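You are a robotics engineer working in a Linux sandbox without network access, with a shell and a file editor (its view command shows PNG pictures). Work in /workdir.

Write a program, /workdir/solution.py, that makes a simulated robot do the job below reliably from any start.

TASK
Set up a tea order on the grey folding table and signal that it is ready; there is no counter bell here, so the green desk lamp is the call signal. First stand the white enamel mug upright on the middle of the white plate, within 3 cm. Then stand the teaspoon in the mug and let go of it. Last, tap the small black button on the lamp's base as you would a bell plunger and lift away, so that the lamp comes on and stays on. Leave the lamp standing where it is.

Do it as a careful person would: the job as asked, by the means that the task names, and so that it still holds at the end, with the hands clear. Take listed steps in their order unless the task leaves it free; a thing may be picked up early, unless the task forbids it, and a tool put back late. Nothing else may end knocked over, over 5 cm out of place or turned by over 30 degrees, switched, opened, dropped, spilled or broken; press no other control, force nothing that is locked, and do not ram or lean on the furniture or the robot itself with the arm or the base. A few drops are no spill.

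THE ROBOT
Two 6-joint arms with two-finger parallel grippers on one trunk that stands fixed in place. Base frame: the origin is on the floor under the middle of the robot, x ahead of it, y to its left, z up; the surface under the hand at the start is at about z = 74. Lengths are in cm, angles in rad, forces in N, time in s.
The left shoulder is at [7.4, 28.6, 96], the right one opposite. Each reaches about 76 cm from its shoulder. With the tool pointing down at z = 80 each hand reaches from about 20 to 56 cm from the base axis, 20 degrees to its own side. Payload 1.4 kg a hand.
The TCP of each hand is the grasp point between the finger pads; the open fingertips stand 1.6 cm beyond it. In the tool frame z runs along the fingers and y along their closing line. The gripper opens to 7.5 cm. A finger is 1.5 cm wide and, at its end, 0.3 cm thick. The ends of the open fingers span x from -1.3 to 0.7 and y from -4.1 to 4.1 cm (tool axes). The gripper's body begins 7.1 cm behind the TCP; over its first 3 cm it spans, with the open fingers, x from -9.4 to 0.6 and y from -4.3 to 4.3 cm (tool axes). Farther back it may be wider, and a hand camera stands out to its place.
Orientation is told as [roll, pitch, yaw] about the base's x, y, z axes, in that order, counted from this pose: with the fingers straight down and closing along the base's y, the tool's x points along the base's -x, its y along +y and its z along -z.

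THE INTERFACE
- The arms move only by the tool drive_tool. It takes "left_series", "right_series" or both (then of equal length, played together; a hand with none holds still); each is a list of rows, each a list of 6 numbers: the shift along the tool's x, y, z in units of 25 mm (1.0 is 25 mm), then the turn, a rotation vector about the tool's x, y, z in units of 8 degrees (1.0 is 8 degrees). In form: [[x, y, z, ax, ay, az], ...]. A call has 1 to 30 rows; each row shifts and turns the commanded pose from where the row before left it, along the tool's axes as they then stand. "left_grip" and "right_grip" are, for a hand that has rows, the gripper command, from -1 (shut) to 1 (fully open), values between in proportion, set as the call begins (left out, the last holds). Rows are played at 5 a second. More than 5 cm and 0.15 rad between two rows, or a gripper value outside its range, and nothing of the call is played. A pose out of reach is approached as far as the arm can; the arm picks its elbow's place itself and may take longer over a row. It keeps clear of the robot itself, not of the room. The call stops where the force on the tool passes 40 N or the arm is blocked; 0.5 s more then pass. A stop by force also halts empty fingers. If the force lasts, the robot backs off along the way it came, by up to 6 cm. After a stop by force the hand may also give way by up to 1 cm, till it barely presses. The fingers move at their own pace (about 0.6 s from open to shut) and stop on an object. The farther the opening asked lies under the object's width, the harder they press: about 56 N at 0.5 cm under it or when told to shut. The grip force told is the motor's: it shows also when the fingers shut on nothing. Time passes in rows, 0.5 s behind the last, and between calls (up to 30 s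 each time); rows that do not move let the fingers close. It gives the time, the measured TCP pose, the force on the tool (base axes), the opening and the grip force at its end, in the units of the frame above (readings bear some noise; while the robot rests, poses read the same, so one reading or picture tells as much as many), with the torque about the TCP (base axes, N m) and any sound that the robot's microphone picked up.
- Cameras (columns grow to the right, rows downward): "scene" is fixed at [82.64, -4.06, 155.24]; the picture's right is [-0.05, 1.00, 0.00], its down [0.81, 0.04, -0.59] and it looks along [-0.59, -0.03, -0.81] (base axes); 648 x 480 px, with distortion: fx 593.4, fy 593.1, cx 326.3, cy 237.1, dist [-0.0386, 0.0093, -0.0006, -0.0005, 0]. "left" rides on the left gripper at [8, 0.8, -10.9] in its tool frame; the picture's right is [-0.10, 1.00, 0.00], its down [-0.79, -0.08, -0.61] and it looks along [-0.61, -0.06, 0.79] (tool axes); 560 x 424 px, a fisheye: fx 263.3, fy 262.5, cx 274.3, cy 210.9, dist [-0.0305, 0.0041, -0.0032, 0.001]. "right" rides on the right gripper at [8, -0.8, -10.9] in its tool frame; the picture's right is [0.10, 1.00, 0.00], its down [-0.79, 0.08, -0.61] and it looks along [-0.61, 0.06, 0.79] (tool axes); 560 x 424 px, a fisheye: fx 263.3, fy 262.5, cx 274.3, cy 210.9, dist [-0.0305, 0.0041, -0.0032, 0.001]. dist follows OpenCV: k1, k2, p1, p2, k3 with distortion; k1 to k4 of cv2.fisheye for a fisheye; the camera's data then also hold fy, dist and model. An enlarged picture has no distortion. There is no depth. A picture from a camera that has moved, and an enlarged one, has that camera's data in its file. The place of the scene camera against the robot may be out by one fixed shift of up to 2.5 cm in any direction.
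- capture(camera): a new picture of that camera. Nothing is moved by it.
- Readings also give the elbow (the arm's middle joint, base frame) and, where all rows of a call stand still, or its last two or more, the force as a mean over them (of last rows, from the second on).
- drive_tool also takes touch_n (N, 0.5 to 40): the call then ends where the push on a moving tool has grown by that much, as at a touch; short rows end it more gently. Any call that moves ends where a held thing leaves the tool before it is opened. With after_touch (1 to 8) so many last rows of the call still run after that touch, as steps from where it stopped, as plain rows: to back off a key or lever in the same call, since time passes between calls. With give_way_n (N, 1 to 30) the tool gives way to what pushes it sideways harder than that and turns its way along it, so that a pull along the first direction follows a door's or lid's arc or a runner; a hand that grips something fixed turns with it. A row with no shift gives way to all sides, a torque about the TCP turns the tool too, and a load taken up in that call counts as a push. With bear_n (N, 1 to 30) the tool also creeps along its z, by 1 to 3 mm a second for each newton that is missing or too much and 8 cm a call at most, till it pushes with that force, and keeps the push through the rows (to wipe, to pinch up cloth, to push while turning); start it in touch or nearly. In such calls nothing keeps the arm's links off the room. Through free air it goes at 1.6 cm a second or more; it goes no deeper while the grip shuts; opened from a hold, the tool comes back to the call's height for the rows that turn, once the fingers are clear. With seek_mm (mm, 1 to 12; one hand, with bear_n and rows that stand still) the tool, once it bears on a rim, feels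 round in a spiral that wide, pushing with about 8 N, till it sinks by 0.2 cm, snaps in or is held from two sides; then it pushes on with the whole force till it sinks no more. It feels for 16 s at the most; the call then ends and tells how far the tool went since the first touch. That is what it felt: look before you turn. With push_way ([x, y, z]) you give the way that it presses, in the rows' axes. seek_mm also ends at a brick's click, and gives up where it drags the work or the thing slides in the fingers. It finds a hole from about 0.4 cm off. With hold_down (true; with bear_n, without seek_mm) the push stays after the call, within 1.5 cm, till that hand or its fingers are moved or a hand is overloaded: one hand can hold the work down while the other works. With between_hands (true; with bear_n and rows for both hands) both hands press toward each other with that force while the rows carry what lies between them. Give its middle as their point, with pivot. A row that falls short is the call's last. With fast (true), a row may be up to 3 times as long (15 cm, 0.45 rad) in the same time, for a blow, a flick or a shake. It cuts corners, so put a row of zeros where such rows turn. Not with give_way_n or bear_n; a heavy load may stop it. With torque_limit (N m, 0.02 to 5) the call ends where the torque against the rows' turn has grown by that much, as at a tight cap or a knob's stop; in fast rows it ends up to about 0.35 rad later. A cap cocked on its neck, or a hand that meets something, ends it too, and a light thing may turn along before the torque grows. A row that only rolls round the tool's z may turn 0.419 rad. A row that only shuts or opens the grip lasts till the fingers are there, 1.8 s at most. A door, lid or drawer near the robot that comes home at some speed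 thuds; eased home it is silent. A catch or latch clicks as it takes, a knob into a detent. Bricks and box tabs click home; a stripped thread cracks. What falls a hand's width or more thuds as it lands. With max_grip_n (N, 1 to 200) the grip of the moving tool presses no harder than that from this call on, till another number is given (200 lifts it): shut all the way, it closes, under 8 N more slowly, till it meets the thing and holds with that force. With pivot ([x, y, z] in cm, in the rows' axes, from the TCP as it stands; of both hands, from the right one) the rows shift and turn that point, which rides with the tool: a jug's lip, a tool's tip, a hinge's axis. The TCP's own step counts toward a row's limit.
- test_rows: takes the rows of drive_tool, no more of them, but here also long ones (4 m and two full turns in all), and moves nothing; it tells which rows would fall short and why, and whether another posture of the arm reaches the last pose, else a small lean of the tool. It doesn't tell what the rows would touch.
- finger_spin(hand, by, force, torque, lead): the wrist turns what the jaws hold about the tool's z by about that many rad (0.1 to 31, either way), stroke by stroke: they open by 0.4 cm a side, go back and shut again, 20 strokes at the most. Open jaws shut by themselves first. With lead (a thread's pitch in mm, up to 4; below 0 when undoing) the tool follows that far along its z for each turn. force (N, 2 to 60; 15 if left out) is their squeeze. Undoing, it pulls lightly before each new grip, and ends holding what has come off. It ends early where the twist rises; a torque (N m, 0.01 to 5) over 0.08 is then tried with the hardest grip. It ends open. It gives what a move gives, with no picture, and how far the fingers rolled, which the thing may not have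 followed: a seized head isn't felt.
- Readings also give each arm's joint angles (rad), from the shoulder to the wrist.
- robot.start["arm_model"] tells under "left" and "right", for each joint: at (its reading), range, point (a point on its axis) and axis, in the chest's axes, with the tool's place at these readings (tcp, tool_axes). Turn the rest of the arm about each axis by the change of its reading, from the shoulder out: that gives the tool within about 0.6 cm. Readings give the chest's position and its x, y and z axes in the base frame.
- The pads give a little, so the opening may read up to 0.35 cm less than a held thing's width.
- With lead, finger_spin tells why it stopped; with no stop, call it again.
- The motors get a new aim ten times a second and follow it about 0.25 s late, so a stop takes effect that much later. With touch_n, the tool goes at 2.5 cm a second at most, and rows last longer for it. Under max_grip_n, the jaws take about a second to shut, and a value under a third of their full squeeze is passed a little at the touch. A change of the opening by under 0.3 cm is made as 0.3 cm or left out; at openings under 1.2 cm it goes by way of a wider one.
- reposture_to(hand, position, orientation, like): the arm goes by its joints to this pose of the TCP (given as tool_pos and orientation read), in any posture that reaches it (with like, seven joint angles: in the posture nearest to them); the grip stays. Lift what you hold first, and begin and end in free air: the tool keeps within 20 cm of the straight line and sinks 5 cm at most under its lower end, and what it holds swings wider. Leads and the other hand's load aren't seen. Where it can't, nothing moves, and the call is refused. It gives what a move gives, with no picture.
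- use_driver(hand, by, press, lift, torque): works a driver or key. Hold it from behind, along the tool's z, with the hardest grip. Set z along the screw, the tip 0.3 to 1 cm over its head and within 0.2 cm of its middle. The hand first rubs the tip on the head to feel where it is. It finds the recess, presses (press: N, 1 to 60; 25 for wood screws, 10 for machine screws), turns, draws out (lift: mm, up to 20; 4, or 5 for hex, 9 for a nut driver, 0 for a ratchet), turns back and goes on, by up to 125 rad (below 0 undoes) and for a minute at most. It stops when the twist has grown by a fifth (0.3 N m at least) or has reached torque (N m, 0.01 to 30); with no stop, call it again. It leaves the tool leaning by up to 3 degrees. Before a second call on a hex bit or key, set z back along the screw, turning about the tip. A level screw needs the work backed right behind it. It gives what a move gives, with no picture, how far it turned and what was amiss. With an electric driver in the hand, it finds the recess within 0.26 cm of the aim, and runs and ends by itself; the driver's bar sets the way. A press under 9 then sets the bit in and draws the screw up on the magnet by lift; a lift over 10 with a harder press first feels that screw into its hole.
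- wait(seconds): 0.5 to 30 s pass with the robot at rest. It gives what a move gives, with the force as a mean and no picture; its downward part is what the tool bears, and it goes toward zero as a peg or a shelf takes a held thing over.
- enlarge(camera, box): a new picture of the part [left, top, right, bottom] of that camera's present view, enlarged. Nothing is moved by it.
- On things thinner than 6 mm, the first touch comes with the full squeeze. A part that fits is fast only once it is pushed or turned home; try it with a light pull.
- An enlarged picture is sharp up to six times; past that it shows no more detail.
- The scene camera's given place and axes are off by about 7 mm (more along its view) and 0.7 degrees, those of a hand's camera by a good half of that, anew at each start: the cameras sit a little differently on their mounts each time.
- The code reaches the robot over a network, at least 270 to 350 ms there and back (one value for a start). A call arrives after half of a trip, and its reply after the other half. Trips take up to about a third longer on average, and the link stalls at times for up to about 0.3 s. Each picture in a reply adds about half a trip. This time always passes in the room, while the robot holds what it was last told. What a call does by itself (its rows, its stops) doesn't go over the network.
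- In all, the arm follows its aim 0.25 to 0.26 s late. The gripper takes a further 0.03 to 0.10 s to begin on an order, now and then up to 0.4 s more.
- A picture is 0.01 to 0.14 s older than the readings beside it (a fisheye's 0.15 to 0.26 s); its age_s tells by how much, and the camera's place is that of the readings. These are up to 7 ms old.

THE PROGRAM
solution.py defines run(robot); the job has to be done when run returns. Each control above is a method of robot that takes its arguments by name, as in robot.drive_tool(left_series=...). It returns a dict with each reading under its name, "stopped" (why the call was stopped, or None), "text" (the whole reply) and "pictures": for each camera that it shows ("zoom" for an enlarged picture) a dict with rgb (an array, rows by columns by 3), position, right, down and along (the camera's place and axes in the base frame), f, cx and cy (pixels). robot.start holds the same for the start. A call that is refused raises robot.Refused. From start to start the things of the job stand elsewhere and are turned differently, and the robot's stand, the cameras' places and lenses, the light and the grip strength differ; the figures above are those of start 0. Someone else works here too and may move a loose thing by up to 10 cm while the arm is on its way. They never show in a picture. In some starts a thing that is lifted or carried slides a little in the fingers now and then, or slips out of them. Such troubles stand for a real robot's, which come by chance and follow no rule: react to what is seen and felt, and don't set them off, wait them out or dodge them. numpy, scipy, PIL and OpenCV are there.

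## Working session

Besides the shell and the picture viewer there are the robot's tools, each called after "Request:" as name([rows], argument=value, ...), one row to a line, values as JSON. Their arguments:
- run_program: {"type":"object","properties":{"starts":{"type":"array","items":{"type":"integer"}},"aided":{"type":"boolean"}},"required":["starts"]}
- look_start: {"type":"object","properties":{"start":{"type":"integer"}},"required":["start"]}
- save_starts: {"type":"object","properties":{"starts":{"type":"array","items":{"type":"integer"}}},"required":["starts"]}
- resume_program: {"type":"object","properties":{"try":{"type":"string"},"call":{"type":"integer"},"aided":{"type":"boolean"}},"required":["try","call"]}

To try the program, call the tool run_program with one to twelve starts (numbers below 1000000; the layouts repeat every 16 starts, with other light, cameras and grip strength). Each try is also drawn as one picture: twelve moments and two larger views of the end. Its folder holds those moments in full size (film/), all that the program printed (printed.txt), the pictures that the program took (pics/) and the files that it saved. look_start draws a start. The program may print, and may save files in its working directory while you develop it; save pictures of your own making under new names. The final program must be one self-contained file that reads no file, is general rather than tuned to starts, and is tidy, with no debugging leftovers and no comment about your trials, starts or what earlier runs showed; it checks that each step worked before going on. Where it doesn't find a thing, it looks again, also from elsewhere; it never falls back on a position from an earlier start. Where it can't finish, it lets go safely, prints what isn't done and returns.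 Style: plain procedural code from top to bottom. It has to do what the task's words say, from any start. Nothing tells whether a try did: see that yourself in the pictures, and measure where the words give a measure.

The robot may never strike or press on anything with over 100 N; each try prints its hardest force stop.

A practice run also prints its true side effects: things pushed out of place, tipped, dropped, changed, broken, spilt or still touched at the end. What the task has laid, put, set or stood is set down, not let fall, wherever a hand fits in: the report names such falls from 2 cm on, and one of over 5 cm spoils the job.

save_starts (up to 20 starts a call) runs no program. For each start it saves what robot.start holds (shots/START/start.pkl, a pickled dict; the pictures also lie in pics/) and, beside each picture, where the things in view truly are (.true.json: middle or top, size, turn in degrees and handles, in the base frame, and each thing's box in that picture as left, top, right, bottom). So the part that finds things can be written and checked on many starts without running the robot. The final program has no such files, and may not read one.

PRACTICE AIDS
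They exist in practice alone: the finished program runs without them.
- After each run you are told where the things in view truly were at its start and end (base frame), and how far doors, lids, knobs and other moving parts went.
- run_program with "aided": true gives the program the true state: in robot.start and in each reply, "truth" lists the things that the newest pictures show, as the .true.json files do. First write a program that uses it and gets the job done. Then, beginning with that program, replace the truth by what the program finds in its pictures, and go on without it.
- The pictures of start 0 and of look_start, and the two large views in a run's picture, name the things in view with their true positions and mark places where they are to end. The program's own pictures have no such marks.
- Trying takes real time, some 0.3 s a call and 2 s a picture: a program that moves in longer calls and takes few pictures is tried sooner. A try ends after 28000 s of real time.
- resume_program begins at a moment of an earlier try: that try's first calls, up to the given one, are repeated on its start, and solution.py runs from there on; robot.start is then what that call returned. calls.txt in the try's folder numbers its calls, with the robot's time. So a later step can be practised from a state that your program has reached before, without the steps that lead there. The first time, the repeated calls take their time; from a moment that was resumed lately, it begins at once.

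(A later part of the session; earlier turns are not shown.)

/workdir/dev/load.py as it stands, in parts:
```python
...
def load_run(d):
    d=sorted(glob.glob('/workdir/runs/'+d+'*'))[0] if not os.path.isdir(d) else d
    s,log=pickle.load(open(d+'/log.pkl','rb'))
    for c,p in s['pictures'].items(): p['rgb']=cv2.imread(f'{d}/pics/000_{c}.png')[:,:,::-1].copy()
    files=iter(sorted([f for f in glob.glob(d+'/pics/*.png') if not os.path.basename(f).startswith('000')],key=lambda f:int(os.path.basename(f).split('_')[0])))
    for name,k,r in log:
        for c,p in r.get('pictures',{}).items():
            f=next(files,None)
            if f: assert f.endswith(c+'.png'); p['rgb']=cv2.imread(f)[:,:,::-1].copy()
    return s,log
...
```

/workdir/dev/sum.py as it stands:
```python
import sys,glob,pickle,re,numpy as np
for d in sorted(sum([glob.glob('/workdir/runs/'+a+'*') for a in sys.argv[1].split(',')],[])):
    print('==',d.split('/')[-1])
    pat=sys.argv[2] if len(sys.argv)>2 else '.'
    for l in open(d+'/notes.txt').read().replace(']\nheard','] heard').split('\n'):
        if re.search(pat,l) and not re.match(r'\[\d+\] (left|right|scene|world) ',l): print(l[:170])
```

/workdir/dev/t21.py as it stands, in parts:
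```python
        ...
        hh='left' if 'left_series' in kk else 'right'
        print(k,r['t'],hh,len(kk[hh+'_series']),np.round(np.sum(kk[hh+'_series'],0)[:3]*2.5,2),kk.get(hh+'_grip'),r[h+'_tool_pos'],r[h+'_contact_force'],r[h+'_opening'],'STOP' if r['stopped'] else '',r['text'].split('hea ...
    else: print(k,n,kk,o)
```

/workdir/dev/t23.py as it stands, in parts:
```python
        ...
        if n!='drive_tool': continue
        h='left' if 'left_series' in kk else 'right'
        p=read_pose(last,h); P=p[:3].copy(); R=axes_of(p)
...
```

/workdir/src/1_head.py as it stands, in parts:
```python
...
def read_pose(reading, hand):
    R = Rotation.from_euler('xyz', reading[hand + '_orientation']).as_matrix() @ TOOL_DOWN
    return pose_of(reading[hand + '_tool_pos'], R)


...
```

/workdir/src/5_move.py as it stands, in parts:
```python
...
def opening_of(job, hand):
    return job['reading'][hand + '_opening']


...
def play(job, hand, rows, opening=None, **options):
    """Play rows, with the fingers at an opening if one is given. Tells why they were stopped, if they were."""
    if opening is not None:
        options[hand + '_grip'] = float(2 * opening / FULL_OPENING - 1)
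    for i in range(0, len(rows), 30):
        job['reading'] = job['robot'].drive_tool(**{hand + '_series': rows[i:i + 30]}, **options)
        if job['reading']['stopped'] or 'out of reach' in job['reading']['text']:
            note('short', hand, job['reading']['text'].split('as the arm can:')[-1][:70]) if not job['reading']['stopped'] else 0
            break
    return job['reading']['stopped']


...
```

```bash
cd /workdir; cat > dev/tr.py <<'E'
from load import *
import sys
# python3 dev/tr.py run a b names : one line per move with true places
d=sys.argv[1]; d=sorted(glob.glob('/workdir/runs/'+d+'*'))[0]; s,log=pickle.load(open(d+'/log.pkl','rb')); a,b=int(sys.argv[2]),int(sys.argv[3]); names=sys.argv[4].split(',')
for k in range(a,min(b,len(log))+1):
    n,kk,r=log[k-1]
    if n!='drive_tool': continue
    h='left' if 'left_series' in kk else 'right'
    o=' '.join('%s%s y%d t%d'%(nm[0],t['centre'],t.get('yaw',0),t.get('tilt',0)) for nm in names for t in r.get('truth',[]) if nm in t['name'])
    print(k,h[0],len(kk[h+'_series']),' '.join('%.1f'%x for x in read_pose(r,h)),'o%.2f'%r[h+'_opening'],'F',np.round(r[h+'_contact_force']).astype(int).tolist(),'STOP' if r['stopped'] else '',''.join(r['text'].split('heard')[1:]),o.replace(', ',' '))
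E
python3 dev/sum.py 020_start51 | head -22 | cut -c1-140; python3 dev/tr.py 020_start51 28 70 mug,plate
```

```text
== 020_start51
[28] empty mug shows 0.07
[28] mug stands [64.11, -7.66, 81.75] [44.3, -12.92, 75.9] 20.32
[28] watch [0.0, 0.0, 10.0] 0.7 7.88
[35] mug rim [-0.09, -0.43, 0.22, 0.06, -0.01] [0.15, 0.54, 0.01]
[40] gripped [67.24, -10.17, 80.99, 50.0, 50.0, 0.0] [67.32, -9.76, 81.38, 50.05, 50.26, 0.99] 0.73 59.0
[44] hold [61.66, -8.34, 82.54, -0.01, 0.03] [0.39, -0.44, -0.46, -0.11, -0.1] [0.14, 0.67, 0.03] 0.7
[48] hold [55.96, -10.03, 85.04, -0.14, -0.07] [0.34, 0.9, -2.05, 0.0, -0.19] [0.31, 0.47, 0.03] 0.38
[52] hold [50.11, -10.3, 84.95, -0.15, -0.26] [0.06, -0.18, 0.01, -0.01, 0.0] [0.35, 0.47, 0.01] 0.38
[56] hold [43.93, -11.22, 85.72, -0.16, -0.26] [-0.2, -0.32, -1.0, -0.25, 0.04] [0.18, 0.53, 0.15] 0.38
[56] plate rim [-12.11, -2.14, 1.03, 0.0, -0.06] [0.46, 0.29, 0.56]
[60] hold [37.87, -11.19, 85.46, -0.4, -0.21] [0.3, 0.74, 0.69, 0.22, -0.03] [0.61, 0.36, 0.29] 0.38
[64] hold [32.68, -11.98, 85.6, -0.18, -0.25] [-0.04, 0.08, 0.01, 0.0, -0.0] [0.42, 0.38, 0.29] 0.38
[68] hold [30.3, -12.61, 85.62, -0.17, -0.26] [-0.07, -0.01, -0.05, 0.02, 0.04] [0.39, 0.36, 0.39] 0.38
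[68] plate rim [0.57, -0.06, -0.0, -0.01, 0.04] [0.51, 0.29, 0.6]
[75] set down True [32.55, -14.07, 74.52] [32.35, -14.73, 75.9]
[84] empty mug shows 0.07
[84] mug stands [32.69, -14.01, 82.47] [32.47, -14.7, 75.9] 0.13
[88] spoon [35.83, 5.84, 74.7, 46.34] [0.74, 0.47]
[91] near spoon [36.09, 6.11, 74.7, 44.59] [0.26, 0.27, 0.0, -1.75] [0.55]
[99] gripped True [33.42, 3.45, 75.45, 44.59, 25.0, 0.0] [33.51, 3.54, 76.09, 44.66, 24.99, -0.0] 0.65
[100] lifted 0.65
29 l 16 48.9 11.8 101.3 -75.2 34.9 0.8 o0.00 F [-4, 2, -3]   m[64.5 -9.0 78.0] y-90 t0 p[44.8 -12.8 75.0] y-88 t0
31 r 5 64.7 -13.1 85.9 51.2 51.1 -2.5 o0.00 F [-7, -1, 2]   m[64.5 -9.0 78.0] y-90 t0 p[44.8 -12.8 75.0] y-88 t0
32 r 4 64.8 -13.1 85.9 51.1 51.1 -2.5 o3.59 F [-1, -1, 1]   m[64.5 -9.0 78.0] y-90 t0 p[44.8 -12.8 75.0] y-88 t0
36 r 2 65.4 -12.7 84.0 50.6 51.2 -1.7 o3.59 F [-6, -1, 0]   m[64.5 -9.0 78.0] y-90 t0 p[44.8 -12.8 75.0] y-88 t0
37 r 2 65.7 -12.5 84.4 50.6 52.0 -2.3 o3.59 F [-6, 0, -1]   m[64.5 -9.0 78.0] y-90 t0 p[44.8 -12.8 75.0] y-88 t0
38 r 6 68.1 -9.6 82.1 50.9 52.8 -2.8 o3.59 F [-10, -2, 0]   m[64.5 -9.0 78.0] y-90 t0 p[44.8 -12.8 75.0] y-88 t0
39 r 2 67.9 -9.6 81.6 50.5 51.5 -2.4 o3.59 F [-5, -1, 0]   m[64.5 -9.0 78.0] y-90 t0 p[44.8 -12.8 75.0] y-88 t0
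40 r 4 67.9 -9.3 82.0 50.8 52.0 -1.3 o0.73 F [-4, -1, 3]   m[65.0 -8.8 78.2] y-91 t4 p[44.8 -12.8 75.0] y-88 t0
41 r 7 65.4 -10.4 82.3 50.4 49.6 -1.4 o0.70 F [8, 1, -2]   m[62.4 -10.0 78.4] y-92 t5 p[44.8 -12.8 75.0] y-88 t0
45 r 7 59.2 -11.8 85.3 50.0 49.0 -2.2 o0.38 F [5, 0, -2]   m[57.4 -10.9 79.3] y-106 t17 p[44.8 -12.8 75.0] y-88 t0
49 r 6 53.0 -12.9 87.2 50.1 48.2 -2.5 o0.38 F [6, 0, -2]   m[51.2 -12.2 81.2] y-106 t18 p[38.9 -13.9 75.3] y-90 t3
53 r 6 46.7 -13.7 88.0 50.2 48.5 -2.9 o0.38 F [9, 2, -4]   m[45.0 -12.9 82.0] y-105 t18 p[32.9 -14.9 75.5] y-88 t6
57 r 6 40.8 -13.3 88.6 50.5 48.6 -1.9 o0.38 F [6, 1, -3]   m[39.1 -12.5 82.7] y-105 t17 p[33.0 -14.8 75.0] y-88 t0
61 r 6 35.4 -14.9 88.0 50.6 48.8 -2.1 o0.38 F [3, 1, -2]   m[33.6 -14.1 82.1] y-105 t18 p[33.0 -14.8 75.0] y-88 t0
65 r 4 33.0 -15.6 88.0 50.5 49.5 -2.5 o0.38 F [4, 1, -2]   m[31.4 -14.8 82.1] y-105 t18 p[33.0 -14.8 75.0] y-88 t0
69 r 3 33.3 -16.1 86.5 50.0 49.3 -2.5 o0.38 F [0, 1, 2]   m[31.6 -15.1 80.7] y-106 t18 p[33.0 -14.8 75.0] y-88 t0
70 r 1 33.2 -16.2 86.0 50.5 49.0 -1.6 o0.38 F [-2, 0, 0]   m[31.4 -15.2 80.2] y-105 t17 p[33.0 -14.8 75.0] y-88 t0
```

```bash
cd /workdir && wc -l src/*.py && cat src/1_head.py src/2_arm.py src/5_move.py
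```

```text
  158 src/1_head.py
   82 src/2_arm.py
  319 src/3_see.py
   57 src/4_calib.py
  205 src/5_move.py
  128 src/6_survey.py
  185 src/7_mug.py
  188 src/8_spoon.py
   85 src/9_lamp.py
   25 src/9_zrun.py
 1432 total
"""Tea order: mug onto the plate, teaspoon into the mug, then tap the lamp on.

Lengths are in cm. A pose is [x, y, z, heading, pitch, roll] with angles in degrees;
a positive pitch leans the fingers toward the heading.
"""
from itertools import compress

import cv2
import numpy as np
from scipy.ndimage import maximum_filter1d
from scipy.optimize import least_squares
from scipy.spatial.distance import cdist
from scipy.spatial.transform import Rotation

UP = np.array([0.0, 0.0, 1.0])
TABLE = 74.0
WORK_AREA = np.array([45.0, 0.0, TABLE])

# The robot.
OTHER = {'left': 'right', 'right': 'left'}
SHOULDER = {'left': np.array([6.0, 30.0, 96.0]), 'right': np.array([6.0, -30.0, 96.0])}
TOOL_DOWN = np.diag([-1.0, 1.0, -1.0])
UPPER_ARM, FOREARM, WRIST_LINK = 26.4, 25.22, 7.38
WRIST_TO_TCP = np.array([4.33, 0.0, 16.7])
JOINT_MIN = np.array([-2.5, -1.5, 0.24, -1.536, -1.536, -2.059])
JOINT_MAX = np.array([2.5, 2.0, 3.054, 1.536, 1.536, 2.059])
HAND_WEIGHT_AT = np.array([-3.3, 0.0, -11.0])
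CAMERA_IN_TOOL = np.array([8.0, 0.0, -10.9])
CLEAR_OF_FINGERS = np.array([-0.31, 0.0, 0.95])
FARTHEST = 66.0
FINGERTIP = np.array([0.1, 0.0, 1.55])
FINGERTIP_EDGE = np.array([0.4, 0.0, 1.5])
MARGIN = 3.0
FULL_OPENING = 7.5
EMPTY = 0.12
STILL = [0.0] * 6
REST = {'left': np.array([28.0, 40, 98, 0, 10, 0]), 'right': np.array([28.0, -46, 98, 0, 10, 0])}
# Poses from which each hand's camera takes in the table.
LOOKOUTS = {'right': [(32, -22, 96, 0, 8, 0), (40, -26, 94, 55, 15, 0), (39, -4, 95, -40, 13, 0), (30, -12, 92, 15, 28, 0)],
            'left': [(33, 16, 96, -10, 0, 0), (40, 20, 92, 10, 10, 0), (35, -3, 95, 22, 18, 0), (38, 14, 95, -55, 18, 0)]}
# Likely sizes of what is calibrated. For an arm: six joint offsets, the sag of two wrist joints, its height,
# and the shift and turn of its camera. For the scene camera: its shift and turn.
ARM_ERROR_SIZES = np.repeat([0.04, 0.001, 0.0025, 0.3, 0.35, 0.007], [6, 1, 1, 1, 3, 3])
ERROR_SIZES = {'left': ARM_ERROR_SIZES, 'right': ARM_ERROR_SIZES, 'scene': np.repeat([1.5, 0.015], 3)}
# Balls (x, y from the pad, z, radius) that fill one finger, tip first.
FINGER = [(-0.3, 0.15, 1.0, 0.6), (0.1, 0.4, -1.0, 0.6), (-1.2, 0.4, -1.0, 0.6), (0.0, 0.9, -3.0, 0.8),
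          (-2.4, 0.7, -3.0, 0.7), (-0.2, 1.7, -5.0, 0.9), (-4.5, 0.9, -5.0, 0.8), (-0.2, 2.6, -6.8, 0.9),
          (-4.5, 1.6, -6.8, 0.9), (-8.4, 1.1, -6.6, 0.9)]
FINGER_END_BALLS = 10
# Balls (x, y, z, radius) that fill the gripper's body, its motor and the camera on its bracket.
PALM = [(x, y, -8.4, 1.4) for x in (-8.3, -4.4, -0.5) for y in (-3.2, 0.0, 3.2)] + [
    (-8.3, 0, -11.0, 1.8), (-4.3, 0, -12.0, 3.2), (-4.3, 0, -15.5, 3.2),
    (2.0, 0, -13.0, 1.0), (5.0, 0, -12.4, 1.0), (8.6, 0, -11.7, 2.2)]

# The things: radius and height above the table of the rim by which each is seen.
RIM = {'plate': (10.0, 1.9), 'mug': (4.25, 7.75)}
LEAST_SHARE = {'plate': 0.45, 'mug': 0.6}
PLATE_FLOOR = 0.7
MUG_FLOOR = 0.5
MUG_FOOT = 3.7
SPOON_GRIP = -3.2
SPOON_OPENING = 3.0
SPOON_DIP = 10.5
MUG_OPENING = 3.6
MIDDLE_TOWARD_HANDLE = 0.6
NEAR_MIDDLE, FAR_OFF_MIDDLE = 1.5, 2.1
CARRY_HEIGHT = 3.0
HANDLE_COST = 1.0
# Points (from the mug's axis, below its rim) along the outer part of its handle.
HANDLE = np.array([(5.4, 0.7), (6.2, 0.9), (6.9, 1.5), (7.3, 2.5), (7.1, 3.5), (6.5, 4.4)])
# The lamp in its own frame, as cones (from, to, radius, radius): foot, stem and neck, shade.
LAMP_FOOT = ((0, 0, 0), (0, 0, 2.2), 8.8, 8.3)
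LAMP_NECK = [((0, 5.4, 0), (0, 5.4, 14), 1.2, 1.0), ((0, 5.6, 13.5), (0.8, 0.3, 20.8), 1.0, 1.0),
             ((0.8, 0.5, 20.6), (2.2, -4.6, 24.6), 1.0, 1.0)]
LAMP_SHADE = [((2.3, -4.6, 29.2), (3.2, -8.2, 24.6), 2.5, 2.8), ((3.2, -8.2, 24.6), (3.7, -10.2, 22.0), 3.0, 4.4),
              ((3.7, -10.2, 22.0), (4.6, -13.5, 17.7), 4.4, 5.3)]
BUTTON_ON_LAMP = np.array([-5.0, 2.0, 2.3])
COLLAR_WIDTH = 2.2
CAP_HEIGHT = 0.55
HOVER = 3.0
LIT_SPOT = np.array([4.0, -20.0, 0.0])
# The teaspoon as it lies, from its middle toward the bowl: (place, height, half width).
SPOON = np.array([(-6.6, 0.15, 0.45), (-5.5, 0.2, 0.48), (-4.5, 0.3, 0.45), (-3.5, 0.45, 0.4), (-2.5, 0.6, 0.35),
                  (-1.5, 0.8, 0.3), (-0.5, 0.95, 0.25), (0.5, 1.15, 0.2), (1.5, 1.25, 0.2),
                  (3.2, 0.9, 1.1), (4.0, 0.8, 1.4), (4.8, 0.8, 1.45), (5.6, 0.8, 1.3), (6.3, 0.8, 0.95)])
BEYOND_SPOON = np.array([(-8.2, 0.1, 0.6), (-7.5, 0.1, 0.5), (7.5, 0.8, 0.6), (8.2, 0.8, 0.8)])
SPOON_HALF = 7.0
SPOON_MIDDLE = 0.7


class Setback(Exception):
    """A step did not go as planned."""


# ---------------------------------------------------------------- geometry

def turn(vector):
    return cv2.Rodrigues(np.asarray(vector, float))[0]


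def unit(v):
    return v / np.linalg.norm(v, axis=-1, keepdims=True)


def level(degrees):
    """Level unit vectors with these headings."""
    a = np.radians(degrees)
    return np.stack([np.cos(a), np.sin(a), np.zeros_like(a)], -1)


def heading_of(v):
    return np.degrees(np.arctan2(v[..., 1], v[..., 0]))


def wrap(degrees):
    return (degrees + 180.0) % 360.0 - 180.0


def grid(*ranges):
    """Every combination of the ranges, one to a row."""
    return np.stack(np.meshgrid(*ranges, indexing='ij'), -1).reshape(-1, len(ranges)).astype(float)


def axes_of(poses):
    angles = np.asarray(poses, float)[..., [4, 5, 3]] * [-1, 1, 1]
    return Rotation.from_euler('yxz', angles, degrees=True).as_matrix() @ TOOL_DOWN


def pose_of(P, R):
    pitch, roll, heading = Rotation.from_matrix(R @ TOOL_DOWN).as_euler('yxz', degrees=True)
    return np.r_[P, heading, -pitch, roll]


def read_pose(reading, hand):
    R = Rotation.from_euler('xyz', reading[hand + '_orientation']).as_matrix() @ TOOL_DOWN
    return pose_of(reading[hand + '_tool_pos'], R)


def poses_with(point_in_tool, place, heading, pitch):
    """The poses that bring a point of the tool to a place."""
    heading, pitch = np.broadcast_arrays(np.asarray(heading, float), pitch)
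    angles = np.stack([heading, pitch, np.zeros_like(heading)], -1)
    R = axes_of(np.concatenate([angles, angles], -1))
    return np.concatenate([place - np.einsum('...ij,...j->...i', R, point_in_tool), angles], -1)


def shifted(poses, by):
    poses = np.array(poses, float)
    poses[..., :3] += by
    return poses


def between(a, b, step=2.5, degrees=6.0):
    """Poses from just after a up to b."""
    n = np.ceil(max(np.linalg.norm(b[:3] - a[:3]) / step, np.linalg.norm(b[3:] - a[3:]) / degrees, 1))
    return np.linspace(a, b, int(n) + 1)[1:]


# ---------------------------------------------------------------- the arm and what it must keep clear of

def solve_arm(hand, P, R):
    """For tool places P and axes R: the room left to the joint limits, and each joint's axis and point."""
    root = SHOULDER[hand]
    wrist, z = P - R @ WRIST_TO_TCP, R[:, :, 2]
    swing = heading_of(wrist - root)
    out, side = level(swing), level(swing + 90)
    lean = np.arctan2((z * out).sum(1), -z[:, 2])
    along = np.sin(lean)[:, None] * out - np.cos(lean)[:, None] * UP
    front = np.cross(along, side)
    shoulder, knuckle = root + 2.0 * out, wrist - WRIST_LINK * along
    r, h = ((knuckle - shoulder) * out).sum(1), knuckle[:, 2] - root[2]
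    bend = np.arccos(np.clip((r * r + h * h - UPPER_ARM ** 2 - FOREARM ** 2) / (2 * UPPER_ARM * FOREARM), -1, 1))
    lift = np.arctan2(r, h) - np.arctan2(FOREARM * np.sin(bend), UPPER_ARM + FOREARM * np.cos(bend))
    elbow = shoulder + UPPER_ARM * (np.sin(lift)[:, None] * out + np.cos(lift)[:, None] * UP)
    q = np.c_[np.radians(swing), lift, bend + 0.24, np.pi - lean - lift - bend - 0.24,
              np.arcsin(np.clip((z * side).sum(1), -1, 1)),
              np.arctan2(-(R[:, :, 1] * front).sum(1), -(R[:, :, 0] * front).sum(1))]
    room = np.minimum(q - JOINT_MIN, JOINT_MAX - q)
    room[:, 2] = np.minimum(room[:, 2], (UPPER_ARM + FOREARM - np.hypot(r, h)) / 10)
    return (room.min(1), np.stack([UP + 0 * out, side, side, side, front, z], 1),
            np.stack([root + 0 * out, shoulder, elbow, knuckle, wrist, wrist], 1))


def joint_levers(hand, P, R):
    """How an offset in each joint, the wrist's sag under the hand and the arm's height shift and turn the tool."""
    _, axes, points = solve_arm(hand, P, R)
    levers = np.concatenate([np.cross(axes, P[:, None] - points), axes], 2)
    weight = np.cross((P + R @ HAND_WEIGHT_AT)[:, None] - points, -UP)
    sag = levers * (weight * axes).sum(2, keepdims=True)
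    return np.concatenate([levers, sag[:, 3:5], np.broadcast_to([0, 0, 1, 0, 0, 0], (len(P), 1, 6))], 1)


def arm_balls(hand, poses, opening, load=()):
    """Balls that fill the hand, its load and the forearm at each pose, their radii, and the joints' room."""
    P, R = poses[:, :3], axes_of(poses)
    room, axes, points = solve_arm(hand, P, R)
    own = np.array([(x, s * (opening / 2 + y), z, r) for x, y, z, r in FINGER for s in (-1, 1)] + PALM + list(load))
    links = [points[:, 2] + t * (points[:, 3] - points[:, 2]) for t in np.linspace(0, 1, 6)]
    links += [points[:, 4], points[:, 4] + 4.0 * axes[:, 4]]
    X = np.concatenate([P[:, None] + np.einsum('nij,bj->nbi', R, own[:, :3]), np.stack(links, 1)], 1)
    return X, np.r_[own[:, 3], np.full(len(links), 4.2)], room


def cone_gap(X, a, b, radius_a, radius_b):
    """How far points lie outside a solid cone with flat ends."""
    a, b = np.asarray(a, float), np.asarray(b, float)
    length = np.linalg.norm(b - a)
    s = (X - a) @ (b - a) / length
    radius = radius_a + (radius_b - radius_a) * np.clip(s / length, 0, 1)
    off, end = np.sqrt(np.maximum(((X - a) ** 2).sum(-1) - s * s, 0)) - radius, np.maximum(-s, s - length)
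    return np.hypot(np.maximum(off, 0), np.maximum(end, 0)) + np.minimum(np.maximum(off, end), 0)


def lamp_point(lamp, point):
    """A point of the lamp's own frame in the base frame; lamp is [x, y, heading]."""
    return np.array([lamp[0], lamp[1], TABLE]) + np.asarray(point) @ turn(np.radians(lamp[2]) * UP).T


def gaps_to_things(X, world):
    """The distance of points from each thing that is known."""
    gaps = {'table': X[..., 2] - TABLE,
            'trunk': np.minimum(np.hypot(np.maximum(X[..., 0] - 17.0, 0), np.maximum(X[..., 2] - 86.0, 0)),
                                np.hypot(X[..., 0] + 3.0, X[..., 1]) - 5.0)}
    if 'plate' in world:
        gaps['plate'] = cone_gap(X, world['plate'] - 2 * UP, world['plate'], 10.0, 10.0)
    if 'mug' in world:
        mug = world['mug']
        gaps['mug'] = cone_gap(X, mug - 8 * UP, mug + 0.2 * UP, 4.1, 4.3)
        if 'handle' in world:
            loop, across = mug + 5.2 * level(world['handle']) - 3 * UP, 0.7 * level(world['handle'] + 90)
            gaps['handle'] = cone_gap(X, loop - across, loop + across, 2.4, 2.4)
        if 'spoon stands' in world:
            gaps['spoon'] = cone_gap(X, mug, mug + 4.5 * UP, 4.5, 6.5)
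    if 'lamp' in world:
        L = (X - lamp_point(world['lamp'], (0, 0, 0))) @ turn(np.radians(world['lamp'][2]) * UP)
        gaps['foot'] = cone_gap(L, *LAMP_FOOT)
        gaps['lamp'] = np.min([cone_gap(L, *part) for part in LAMP_NECK + LAMP_SHADE], 0) - 1.0
    return gaps


# ---------------------------------------------------------------- moving

def where(job, hand):
    """The hand's true pose."""
    pose = read_pose(job['reading'], hand)
    off = job['errors'][hand][:9] @ joint_levers(hand, pose[None, :3], axes_of(pose[None]))[0]
    return pose_of(pose[:3] + off[:3], turn(off[3:]) @ axes_of(pose))


def opening_of(job, hand):
    return job['reading'][hand + '_opening']


def rows_through(job, hand, poses):
    """The rows that take a hand from where it is through true poses."""
    P, R = poses[:, :3], axes_of(poses)
    for _ in range(3):
        off = job['errors'][hand][:9] @ joint_levers(hand, P, R)
        P, R = poses[:, :3] - off[:, :3], Rotation.from_rotvec(-off[:, 3:]).as_matrix() @ axes_of(poses)
    now = read_pose(job['reading'], hand)
    P, R = np.vstack([now[:3], P]), np.concatenate([axes_of(now)[None], R])
    shifts = np.einsum('nij,ni->nj', R[:-1], np.diff(P, axis=0))
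    turns = Rotation.from_matrix(R[:-1].transpose(0, 2, 1) @ R[1:]).as_rotvec(degrees=True)
    return np.c_[shifts / 2.5, turns / 8].tolist()


def play(job, hand, rows, opening=None, **options):
    """Play rows, with the fingers at an opening if one is given. Tells why they were stopped, if they were."""
    if opening is not None:
        options[hand + '_grip'] = float(2 * opening / FULL_OPENING - 1)
    for i in range(0, len(rows), 30):
        job['reading'] = job['robot'].drive_tool(**{hand + '_series': rows[i:i + 30]}, **options)
        if job['reading']['stopped'] or 'out of reach' in job['reading']['text']:
            note('short', hand, job['reading']['text'].split('as the arm can:')[-1][:70]) if not job['reading']['stopped'] else 0
            break
    return job['reading']['stopped']


def chain(hand, stops, step=2.5):
    """Poses along straight legs from the first stop through the others, turning the way that the wrist can."""
    stops = np.array(stops, float)
    ahead = heading_from_shoulder(hand, stops[:, :3])
    stops[:, 3] = ahead + wrap(stops[:, 3] - ahead)
    return np.vstack([between(a, b, step) for a, b in zip(stops, stops[1:])])


def move(job, hand, *stops, step=2.5, **options):
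    """Go straight from stop to stop. If the other arm is in the way, it goes back toward its rest."""
    other = OTHER[hand]
    for _ in range(5):
        poses = chain(hand, [where(job, hand), *stops], step)
        stopped = play(job, hand, rows_through(job, hand, poses) + [STILL], **options)
        if 'meet the other arm' not in job['reading']['text']:
            break
        stops = poses[np.linalg.norm(wrap(poses - where(job, hand)) / [1, 1, 1, 2, 2, 2], axis=1).argmin():]
        back = chain(other, clear_way(job, other, where(job, other), REST[other], opening_of(job, other)))
        play(job, other, rows_through(job, other, back[:3]) + [STILL])
    return stopped


def short_of(job, hand, goal):
    return np.linalg.norm(where(job, hand)[:3] - goal[:3])


def set_fingers(job, hand, opening):
    play(job, hand, [STILL] * 4, opening)


def settle(job, hand, goal, within=0.15):
    """Take up what the soft joints have left short of a pose."""
    for _ in range(3):
        if short_of(job, hand, goal) > within:
            move(job, hand, goal)


def ease_to(job, hand, goal, force):
    """Go gently to a pose. Gives how far short of it something keeps the hand.

    Friction can feel like a touch or hold the soft joints still, so the hand counts as held only when it has
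    stopped twice without gain or its command has run well ahead of it; that lead is then taken back.
    """
    lead, halts = np.zeros(3), 0
    for _ in range(8):
        before = short_of(job, hand, goal)
        stopped = move(job, hand, goal, step=1.0, touch_n=force)
        short = short_of(job, hand, goal)
        if short < 0.3:
            return short
        lead = np.zeros(3) if stopped else lead + (goal - where(job, hand))[:3]
        halts += bool(stopped) and short > before - 0.15
        if halts == 2 or np.linalg.norm(lead) > 3.0:
            break
    note('held', short, lead, halts)
    move(job, hand, shifted(where(job, hand), -0.7 * lead))
    return short


def gap_to_arm(job, hand, X, planned=()):
    """The distance of points from an arm, as it stands and in any poses planned for it."""
    balls, radii, _ = arm_balls(hand, np.array([where(job, hand), *planned]), opening_of(job, hand))
    gaps = cdist(X.reshape(-1, 3), balls.reshape(-1, 3)) - np.tile(radii, len(balls))
    return gaps.min(1).reshape(X.shape[:-1])


def gaps_along(job, hand, poses, opening, load=(), touching=(), others=()):
    """For each thing and pose: the gap to the arm and its load. The finger ends may touch the things named.

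    The last two entries stand for the other arm, which needs a wide berth, and for the joints' limits.
    """
    X, radii, room = arm_balls(hand, poses, opening, load)
    gaps = gaps_to_things(X, job['world'])
    for name in set(touching) & set(gaps):
        gaps[name][:, :FINGER_END_BALLS] = np.inf
    to_arm = (gap_to_arm(job, OTHER[hand], X, others) - radii).min(1)
    return np.array([(gap - radii).min(1) for gap in gaps.values()] + [0.4 * to_arm, 40 * (room - 0.04)])


def tightness(job, hand, poses, opening, touching=()):
    """A cost for each pose that grows as its gaps close."""
    gaps = gaps_along(job, hand, poses, opening, touching=touching)
    return (0.12 * np.maximum(MARGIN - gaps, 0) ** 2 + 20 * np.maximum(0.3 - gaps, 0)).sum(0)


def clear_way(job, hand, start, goal, width):
    """The stops of the shortest way between two poses that keeps clear of things and within the joints' range."""
    detours = grid([0, -6, -12, 6], [0, -8, 8], [0, 5, 10, 16])[1:]
    ways = [[start, goal]] + [[start, shifted((start + goal) / 2, by), goal] for by in detours]
    ways += [[start, shifted(start, by), shifted(goal, by), goal] for by in detours]
    ways += [[start, shifted(end, by), goal] for by in detours for end in (start, goal)]
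    ways.sort(key=lambda way: np.linalg.norm(np.diff(way, axis=0)[:, :3], axis=1).sum())
    best, least = None, np.inf
    for way in ways:
        poses = np.vstack([start, chain(hand, way, 2.0)])
        gaps = gaps_along(job, hand, poses, width, job['load'][hand])
        ends = gaps[:, [0, -1], None]
        leaving = np.minimum(ends - 0.3 + 0.25 * cdist(poses[[0, -1], :3], poses[:, :3]), 1.0)
        wanted = np.maximum(ends - 0.2 * np.abs(ends) - 0.1, leaving).min(1)
        short = (np.minimum(wanted, MARGIN) - gaps).max()
        if short < least:
            best, least = way, short
        if least <= 0:
            break
    if least > 1.0:
        raise Setback('the %s hand has no clear way' % hand)
    return best


def travel(job, hand, goal, opening=None):
    """Go to a pose by a clear way, and set the fingers only once the hand is there."""
    way = clear_way(job, hand, where(job, hand), goal, max(opening_of(job, hand), opening or 0))
    stopped = move(job, hand, *way[1:])
    if stopped or short_of(job, hand, goal) > 4.0:
        raise Setback('the %s hand did not arrive: %s' % (hand, stopped or 'out of reach'))
    if opening is not None and abs(opening - opening_of(job, hand)) > 0.3:
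        set_fingers(job, hand, opening)


def take(job, camera):
    raw = job['robot'].capture(camera=camera)['pictures'][camera]
    return corrected(prepare(raw, camera, job['reading']), job['errors'])


def look_at(job, hand, target, distance, heading, pitch, others=()):
    """Take a picture of a place from the viewpoint most like the one asked for that leaves the other arm its poses."""
    tries = grid([0, 5, 10, 16], np.arange(-60, 61, 15), np.arange(-20, 31, 10))
    in_tool = CAMERA_IN_TOOL + (distance + tries[:, :1]) * CLEAR_OF_FINGERS
    poses = poses_with(in_tool, target, heading + tries[:, 1], pitch + tries[:, 2])
    cameras = poses[:, :3] + axes_of(poses) @ CAMERA_IN_TOOL
    rays = target + np.linspace(0.25, 1, 8)[:, None, None] * (cameras - target)
    sight = dict(gaps_to_things(rays, job['world']), arm=gap_to_arm(job, OTHER[hand], rays))
    hidden = np.min([sight[name].min(0) for name in ('lamp', 'trunk', 'mug', 'arm') if name in sight], 0) < 2.0
    clear = gaps_along(job, hand, poses, opening_of(job, hand), others=others).min(0)
    cost = np.abs(tries) @ [0.15, 0.03, 0.07] + 3 * hidden + 4 * np.maximum(3.5 - clear, 0)
    note('watch', tries[cost.argmin()], cost.min(), clear[cost.argmin()]) if len(others) else 0
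    travel(job, hand, poses[cost.argmin()], 0.0)
    return take(job, hand)


def heading_from_shoulder(hand, place):
    return heading_of(place - SHOULDER[hand])


def feel_down(job, hand, goal, beyond, step=0.3):
    """Sink to a pose, and at most some way beyond it, until the hand stalls on something. Tells whether it did."""
    if ease_to(job, hand, shifted(goal, 0.8 * UP), 15) > 1.0:
        return True
    for i in range(int((0.8 + beyond) / step) + 1):
        height = where(job, hand)[2]
        if play(job, hand, rows_through(job, hand, np.r_[goal[:2], height - step, goal[3:]][None])):
            return True
        if i > 0 and height - where(job, hand)[2] < 0.35 * step:
            play(job, hand, rows_through(job, hand, shifted(where(job, hand), step * UP)[None]))
            return True
    return False


def drawn_back(poses, by):
    """The poses moved back along the fingers."""
    return shifted(poses, -by * axes_of(poses)[..., 2])


def let_go(job, hand, opening, back):
    job['load'][hand] = []
    set_fingers(job, hand, opening)
    move(job, hand, drawn_back(where(job, hand), back), step=1.2)
```

```bash
cd /workdir && cat src/7_mug.py src/9_zrun.py
```

```text
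# ---------------------------------------------------------------- step 1: the mug onto the plate

def inspect_mug(job, hand):
    """Look at the mug, its handle and the plate from close by."""
    world, pics = job['world'], [take(job, 'scene')]
    for turned, distance, reach in ((-15, 24, 13), (35, 24, 13), (0, 36, 25), (-45, 36, 25), (50, 40, 35)):
        heading = heading_from_shoulder(hand, world['mug']) + turned
        pics = recorrected(job, pics[-2:]) + [look_at(job, hand, world['mug'], distance, heading, 10)]
        before = world['mug']
        rim = relocate(job, 'mug', pics, reach)
        if rim is not None and turned != -15 and np.linalg.norm(rim[:2] - before[:2]) < 3:
            pics = recorrected(job, pics)
            relocate(job, 'plate', pics)
            world['handle'] = find_handle(pics, world['mug'])[0]
            note('empty mug shows', standing_spoon_shows(pics[-2:], world['mug']))
            return
    raise Setback('the mug is not to be seen standing')


def foot_of(rim):
    """The middle of the mug's foot, taken down to the level of its lowest point."""
    axis = turn([rim[3], rim[4], 0]) @ UP
    return rim[:3] - RIM['mug'][1] * axis - MUG_FOOT * np.hypot(axis[0], axis[1]) * UP


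def mug_grips(world):
    """Poses that pinch the mug's wall at the rim or take its handle by the sides, and how awkward each is."""
    mug, handle = world['mug'], world['handle']
    heading, pitch, side = grid(np.arange(-90, 91, 10), np.arange(0, 61, 10), [-90, 90]).T
    depth = np.interp(pitch, [10, 60], [1.8, 0.5])
    wall = poses_with(np.zeros(3), mug + 4.0 * level(heading + side) - depth[:, None] * UP, heading, pitch)
    wall_cost = np.abs(pitch - 10) / 20 + 20 * (np.abs(wrap(heading + side - handle)) < 45)
    turned, pitch = grid([-10, 0, 10], np.arange(10, 61, 10)).T
    strap = poses_with(np.zeros(3), mug + 6.7 * level(handle) - 1.8 * UP, wrap(handle + 180 + turned), pitch)
    strap_cost = HANDLE_COST + np.abs(pitch - 35) / 40 + np.abs(turned) / 15
    return np.vstack([wall, strap]), np.r_[wall_cost, strap_cost]


def lifted(poses, world):
    """The poses with the mug raised a little and started toward the plate."""
    way = (world['plate'] - world['mug']) * [1, 1, 0]
    return shifted(poses, CARRY_HEIGHT * UP + way * min(1, 2.0 / np.linalg.norm(way)))


def choose_mug_grip(job, hand):
    grips, cost = mug_grips(job['world'])
    cost += np.abs(grips[:, 3] - heading_from_shoulder(hand, grips[:, :3])) / 80
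    for poses in (drawn_back(grips, 6.0), drawn_back(grips, 3.0), grips, lifted(grips, job['world'])):
        cost += tightness(job, hand, poses, MUG_OPENING, touching=('mug', 'handle'))
    if cost.min() > 30:
        raise Setback('the hand has no room at the mug')
    return grips[cost.argmin()]


def hold_mug(job, hand, rim):
    """Note how a mug with this rim sits in the hand."""
    pose = where(job, hand)
    P, R, tilt = pose[:3], axes_of(pose), turn([rim[3], rim[4], 0])
    job['hold'] = (rim[:3] - P) @ R, tilt @ UP @ R
    ring = 3.3 * level(np.arange(0, 360, 45))
    balls = rim[:3] + np.vstack([ring - 0.8 * UP, ring - 6.8 * UP]) @ tilt.T
    job['load'][hand] = list(np.c_[(balls - P) @ R, np.ones(16)])


def held_rim(job, pose):
    centre, axis = (axes_of(pose) @ part for part in job['hold'])
    return np.r_[pose[:3] + centre, -np.arcsin(axis[1]), np.arcsin(axis[0])]


def check_mug_hold(job, hand, pics):
    """Measure how the mug sits in the hand; it may have slid down and swung about the fingers."""
    rim, grip = held_rim(job, where(job, hand)), where(job, hand)[:3]
    hinge = level(heading_of(rim[:3] - grip) + 90)
    fits = []
    for slid, swung in grid([0, 0.9, 1.8, 2.7], [0, 0.2, 0.4, -0.2]):
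        start = np.r_[grip + turn(swung * hinge) @ (rim[:3] - slid * UP - grip), rim[3:] + swung * hinge[:2]]
        fits.append(fit_rim(pics, 'mug', start, np.array([0.7, 0.7, 0.7, 0.05, 0.05]))[:2])
        if len(fits) == 1 and fits[0][1].max() > 0.55:
            break
    found, shares = max(fits, key=lambda fit: (fit[1] ** 2).sum() - 0.02 * np.linalg.norm(fit[0][:3] - rim[:3]))
    note('hold', rim, found - rim, shares, opening_of(job, hand))
    if (shares ** 2).sum() > 0.45 ** 2:
        hold_mug(job, hand, found)


def grasp_mug(job, hand):
    world = job['world']
    grip, seen = choose_mug_grip(job, hand), world['mug']
    course = [shifted(grip, t * (world['plate'] - seen) * [1, 1, 0] + up * UP) for t in (0, 0.5, 1) for up in (0, 8)]
    look_at(job, OTHER[hand], (seen + world['plate']) / 2, 44, 75 if hand == 'left' else -75, 25, course)
    travel(job, hand, drawn_back(grip, 6.0), MUG_OPENING)
    rim = relocate(job, 'mug', all_views(job))
    if rim is None or np.linalg.norm(rim[:2] - seen[:2]) > 1.2:
        raise Setback('the mug is no longer where it was')
    grip = shifted(grip, world['mug'] - seen)
    settle(job, hand, drawn_back(grip, 4.5), 0.3)
    if ease_to(job, hand, grip, 15) > 1.2:
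        raise Setback('the fingers met something at the mug')
    hold_mug(job, hand, rim)
    job['handle in hand'] = world['handle'] - grip[3]
    set_fingers(job, hand, 0.0)
    note('gripped', grip, where(job, hand), opening_of(job, hand), job['reading'][hand + '_finger_force'])
    up = lifted(grip, world)
    del world['mug']
    job['mark'].pop('mug', None)
    stopped = move(job, hand, shifted(grip, 1.2 * UP), up, step=0.8)
    check_still_held(job, hand, 'mug', stopped)
    check_mug_hold(job, hand, all_views(job))


def check_still_held(job, hand, name, stopped):
    if stopped or opening_of(job, hand) < EMPTY:
        raise Setback('the %s did not come along: %s' % (name, stopped or 'the fingers are empty'))


def pose_over_plate(job, hand):
    """The pose that has the held mug at carrying height over the plate's middle, turned only as the arm needs."""
    pose, turns = where(job, hand), np.arange(-90, 91, 10)
    handle = level(pose[3] + job['handle in hand'])
    foot = (foot_of(held_rim(job, pose)) + MIDDLE_TOWARD_HANDLE * handle - pose[:3]) @ axes_of(pose)
    poses = poses_with(foot, np.r_[job['world']['plate'][:2], TABLE + CARRY_HEIGHT], pose[3] + turns, pose[4])
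    down = shifted(poses, (PLATE_FLOOR - CARRY_HEIGHT) * UP)
    cost = np.abs(turns) / 30 + sum(tightness(job, hand, p, 1.0) for p in (down, drawn_back(down, 6)))
    return poses[cost.argmin()]


def carry_mug(job, hand):
    """Take the mug over the plate in short legs, watching how it hangs and where the plate is. Gives the last pose."""
    for _ in range(16):
        start, goal = where(job, hand), pose_over_plate(job, hand)
        if np.linalg.norm(goal[:3] - start[:3]) < 1.0:
            return goal
        level_start = np.r_[start[:2], goal[2], start[3:]]
        legs = np.vstack([level_start, chain(hand, clear_way(job, hand, level_start, goal, 1.0), 1.6)])[:5]
        check_still_held(job, hand, 'mug', move(job, hand, *legs))
        pics = all_views(job)
        check_mug_hold(job, hand, pics)
        if short_of(job, hand, goal) < 2.0:
            relocate(job, 'plate', pics)
    raise Setback('the mug could not be brought over the plate')


def set_mug_down(job, hand, above):
    """Lower the mug from a pose until it rests on what is under it, and let go."""
    foot = foot_of(held_rim(job, above))
    off_middle = np.linalg.norm(foot[:2] - job['world']['plate'][:2])
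    under = np.interp(off_middle, [2.5, 6.0, 14.0, 14.5], [PLATE_FLOOR, RIM['plate'][1], RIM['plate'][1], 0])
    touched = feel_down(job, hand, shifted(above, (TABLE + under - foot[2]) * UP), under + 1.0)
    note('set down', touched, foot_of(held_rim(job, where(job, hand))), job['world']['plate'])
    release_mug(job, hand)


def release_mug(job, hand):
    foot = foot_of(held_rim(job, where(job, hand)))
    on_plate = np.linalg.norm(foot[:2] - job['world']['plate'][:2]) < 12
    job['world']['mug'] = np.r_[foot[:2], TABLE + on_plate * PLATE_FLOOR + RIM['mug'][1]]
    job['world']['handle'] = where(job, hand)[3] + job['handle in hand']
    let_go(job, hand, MUG_OPENING, 6.0)


def mug_off_middle(world):
    return np.linalg.norm((world['mug'] + MIDDLE_TOWARD_HANDLE * level(world['handle']) - world['plate'])[:2])


def stand_mug_on_plate(job):
    world = job['world']
    hand = 'right' if world['mug'][1] + world['plate'][1] < 16 else 'left'
    for attempt in range(7):
        try:
            travel(job, OTHER[hand], REST[OTHER[hand]])
            inspect_mug(job, hand)
            note('mug stands', world['mug'], world['plate'], mug_off_middle(world))
            if mug_off_middle(world) < (NEAR_MIDDLE if attempt < 2 else FAR_OFF_MIDDLE):
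                return
            grasp_mug(job, hand)
            set_mug_down(job, hand, carry_mug(job, hand))
        except Setback as setback:
            print('Trying the mug again:', setback)
            if not job['load'][hand]:
                move(job, hand, drawn_back(where(job, hand), 3.0))
            elif opening_of(job, hand) < EMPTY:
                release_mug(job, hand)
            else:
                set_mug_down(job, hand, where(job, hand))
    raise Setback('the mug does not stand on the middle of the plate')
def new_job(robot):
    return {'robot': robot, 'reading': robot.start, 'world': {}, 'load': {'left': [], 'right': []},
            'errors': {name: 0 * sizes for name, sizes in ERROR_SIZES.items()},
            'sights': [], 'marks': np.zeros((0, 2)), 'mark': {}}


def run(robot):
    job = new_job(robot)
    left_to_do = ['mug on the plate', 'teaspoon in the mug', 'lamp on']
    try:
        survey(job)
        for step in (stand_mug_on_plate, stand_spoon_in_mug, switch_lamp_on):
            step(job)
            print('Done:', left_to_do.pop(0))
    except (Setback, robot.Refused) as setback:
        print('Not done: %s (%s)' % (', '.join(left_to_do), setback))
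    for hand in REST:
        try:
            if job['load'][hand]:
                pose = where(job, hand)
                ease_to(job, hand, shifted(pose, (TABLE - pose[2]) * UP), 10)
                let_go(job, hand, MUG_OPENING, 6.0)
            travel(job, hand, REST[hand])
        except (Setback, robot.Refused) as setback:
            print('The %s hand stays where it is: %s' % (hand, setback))
```

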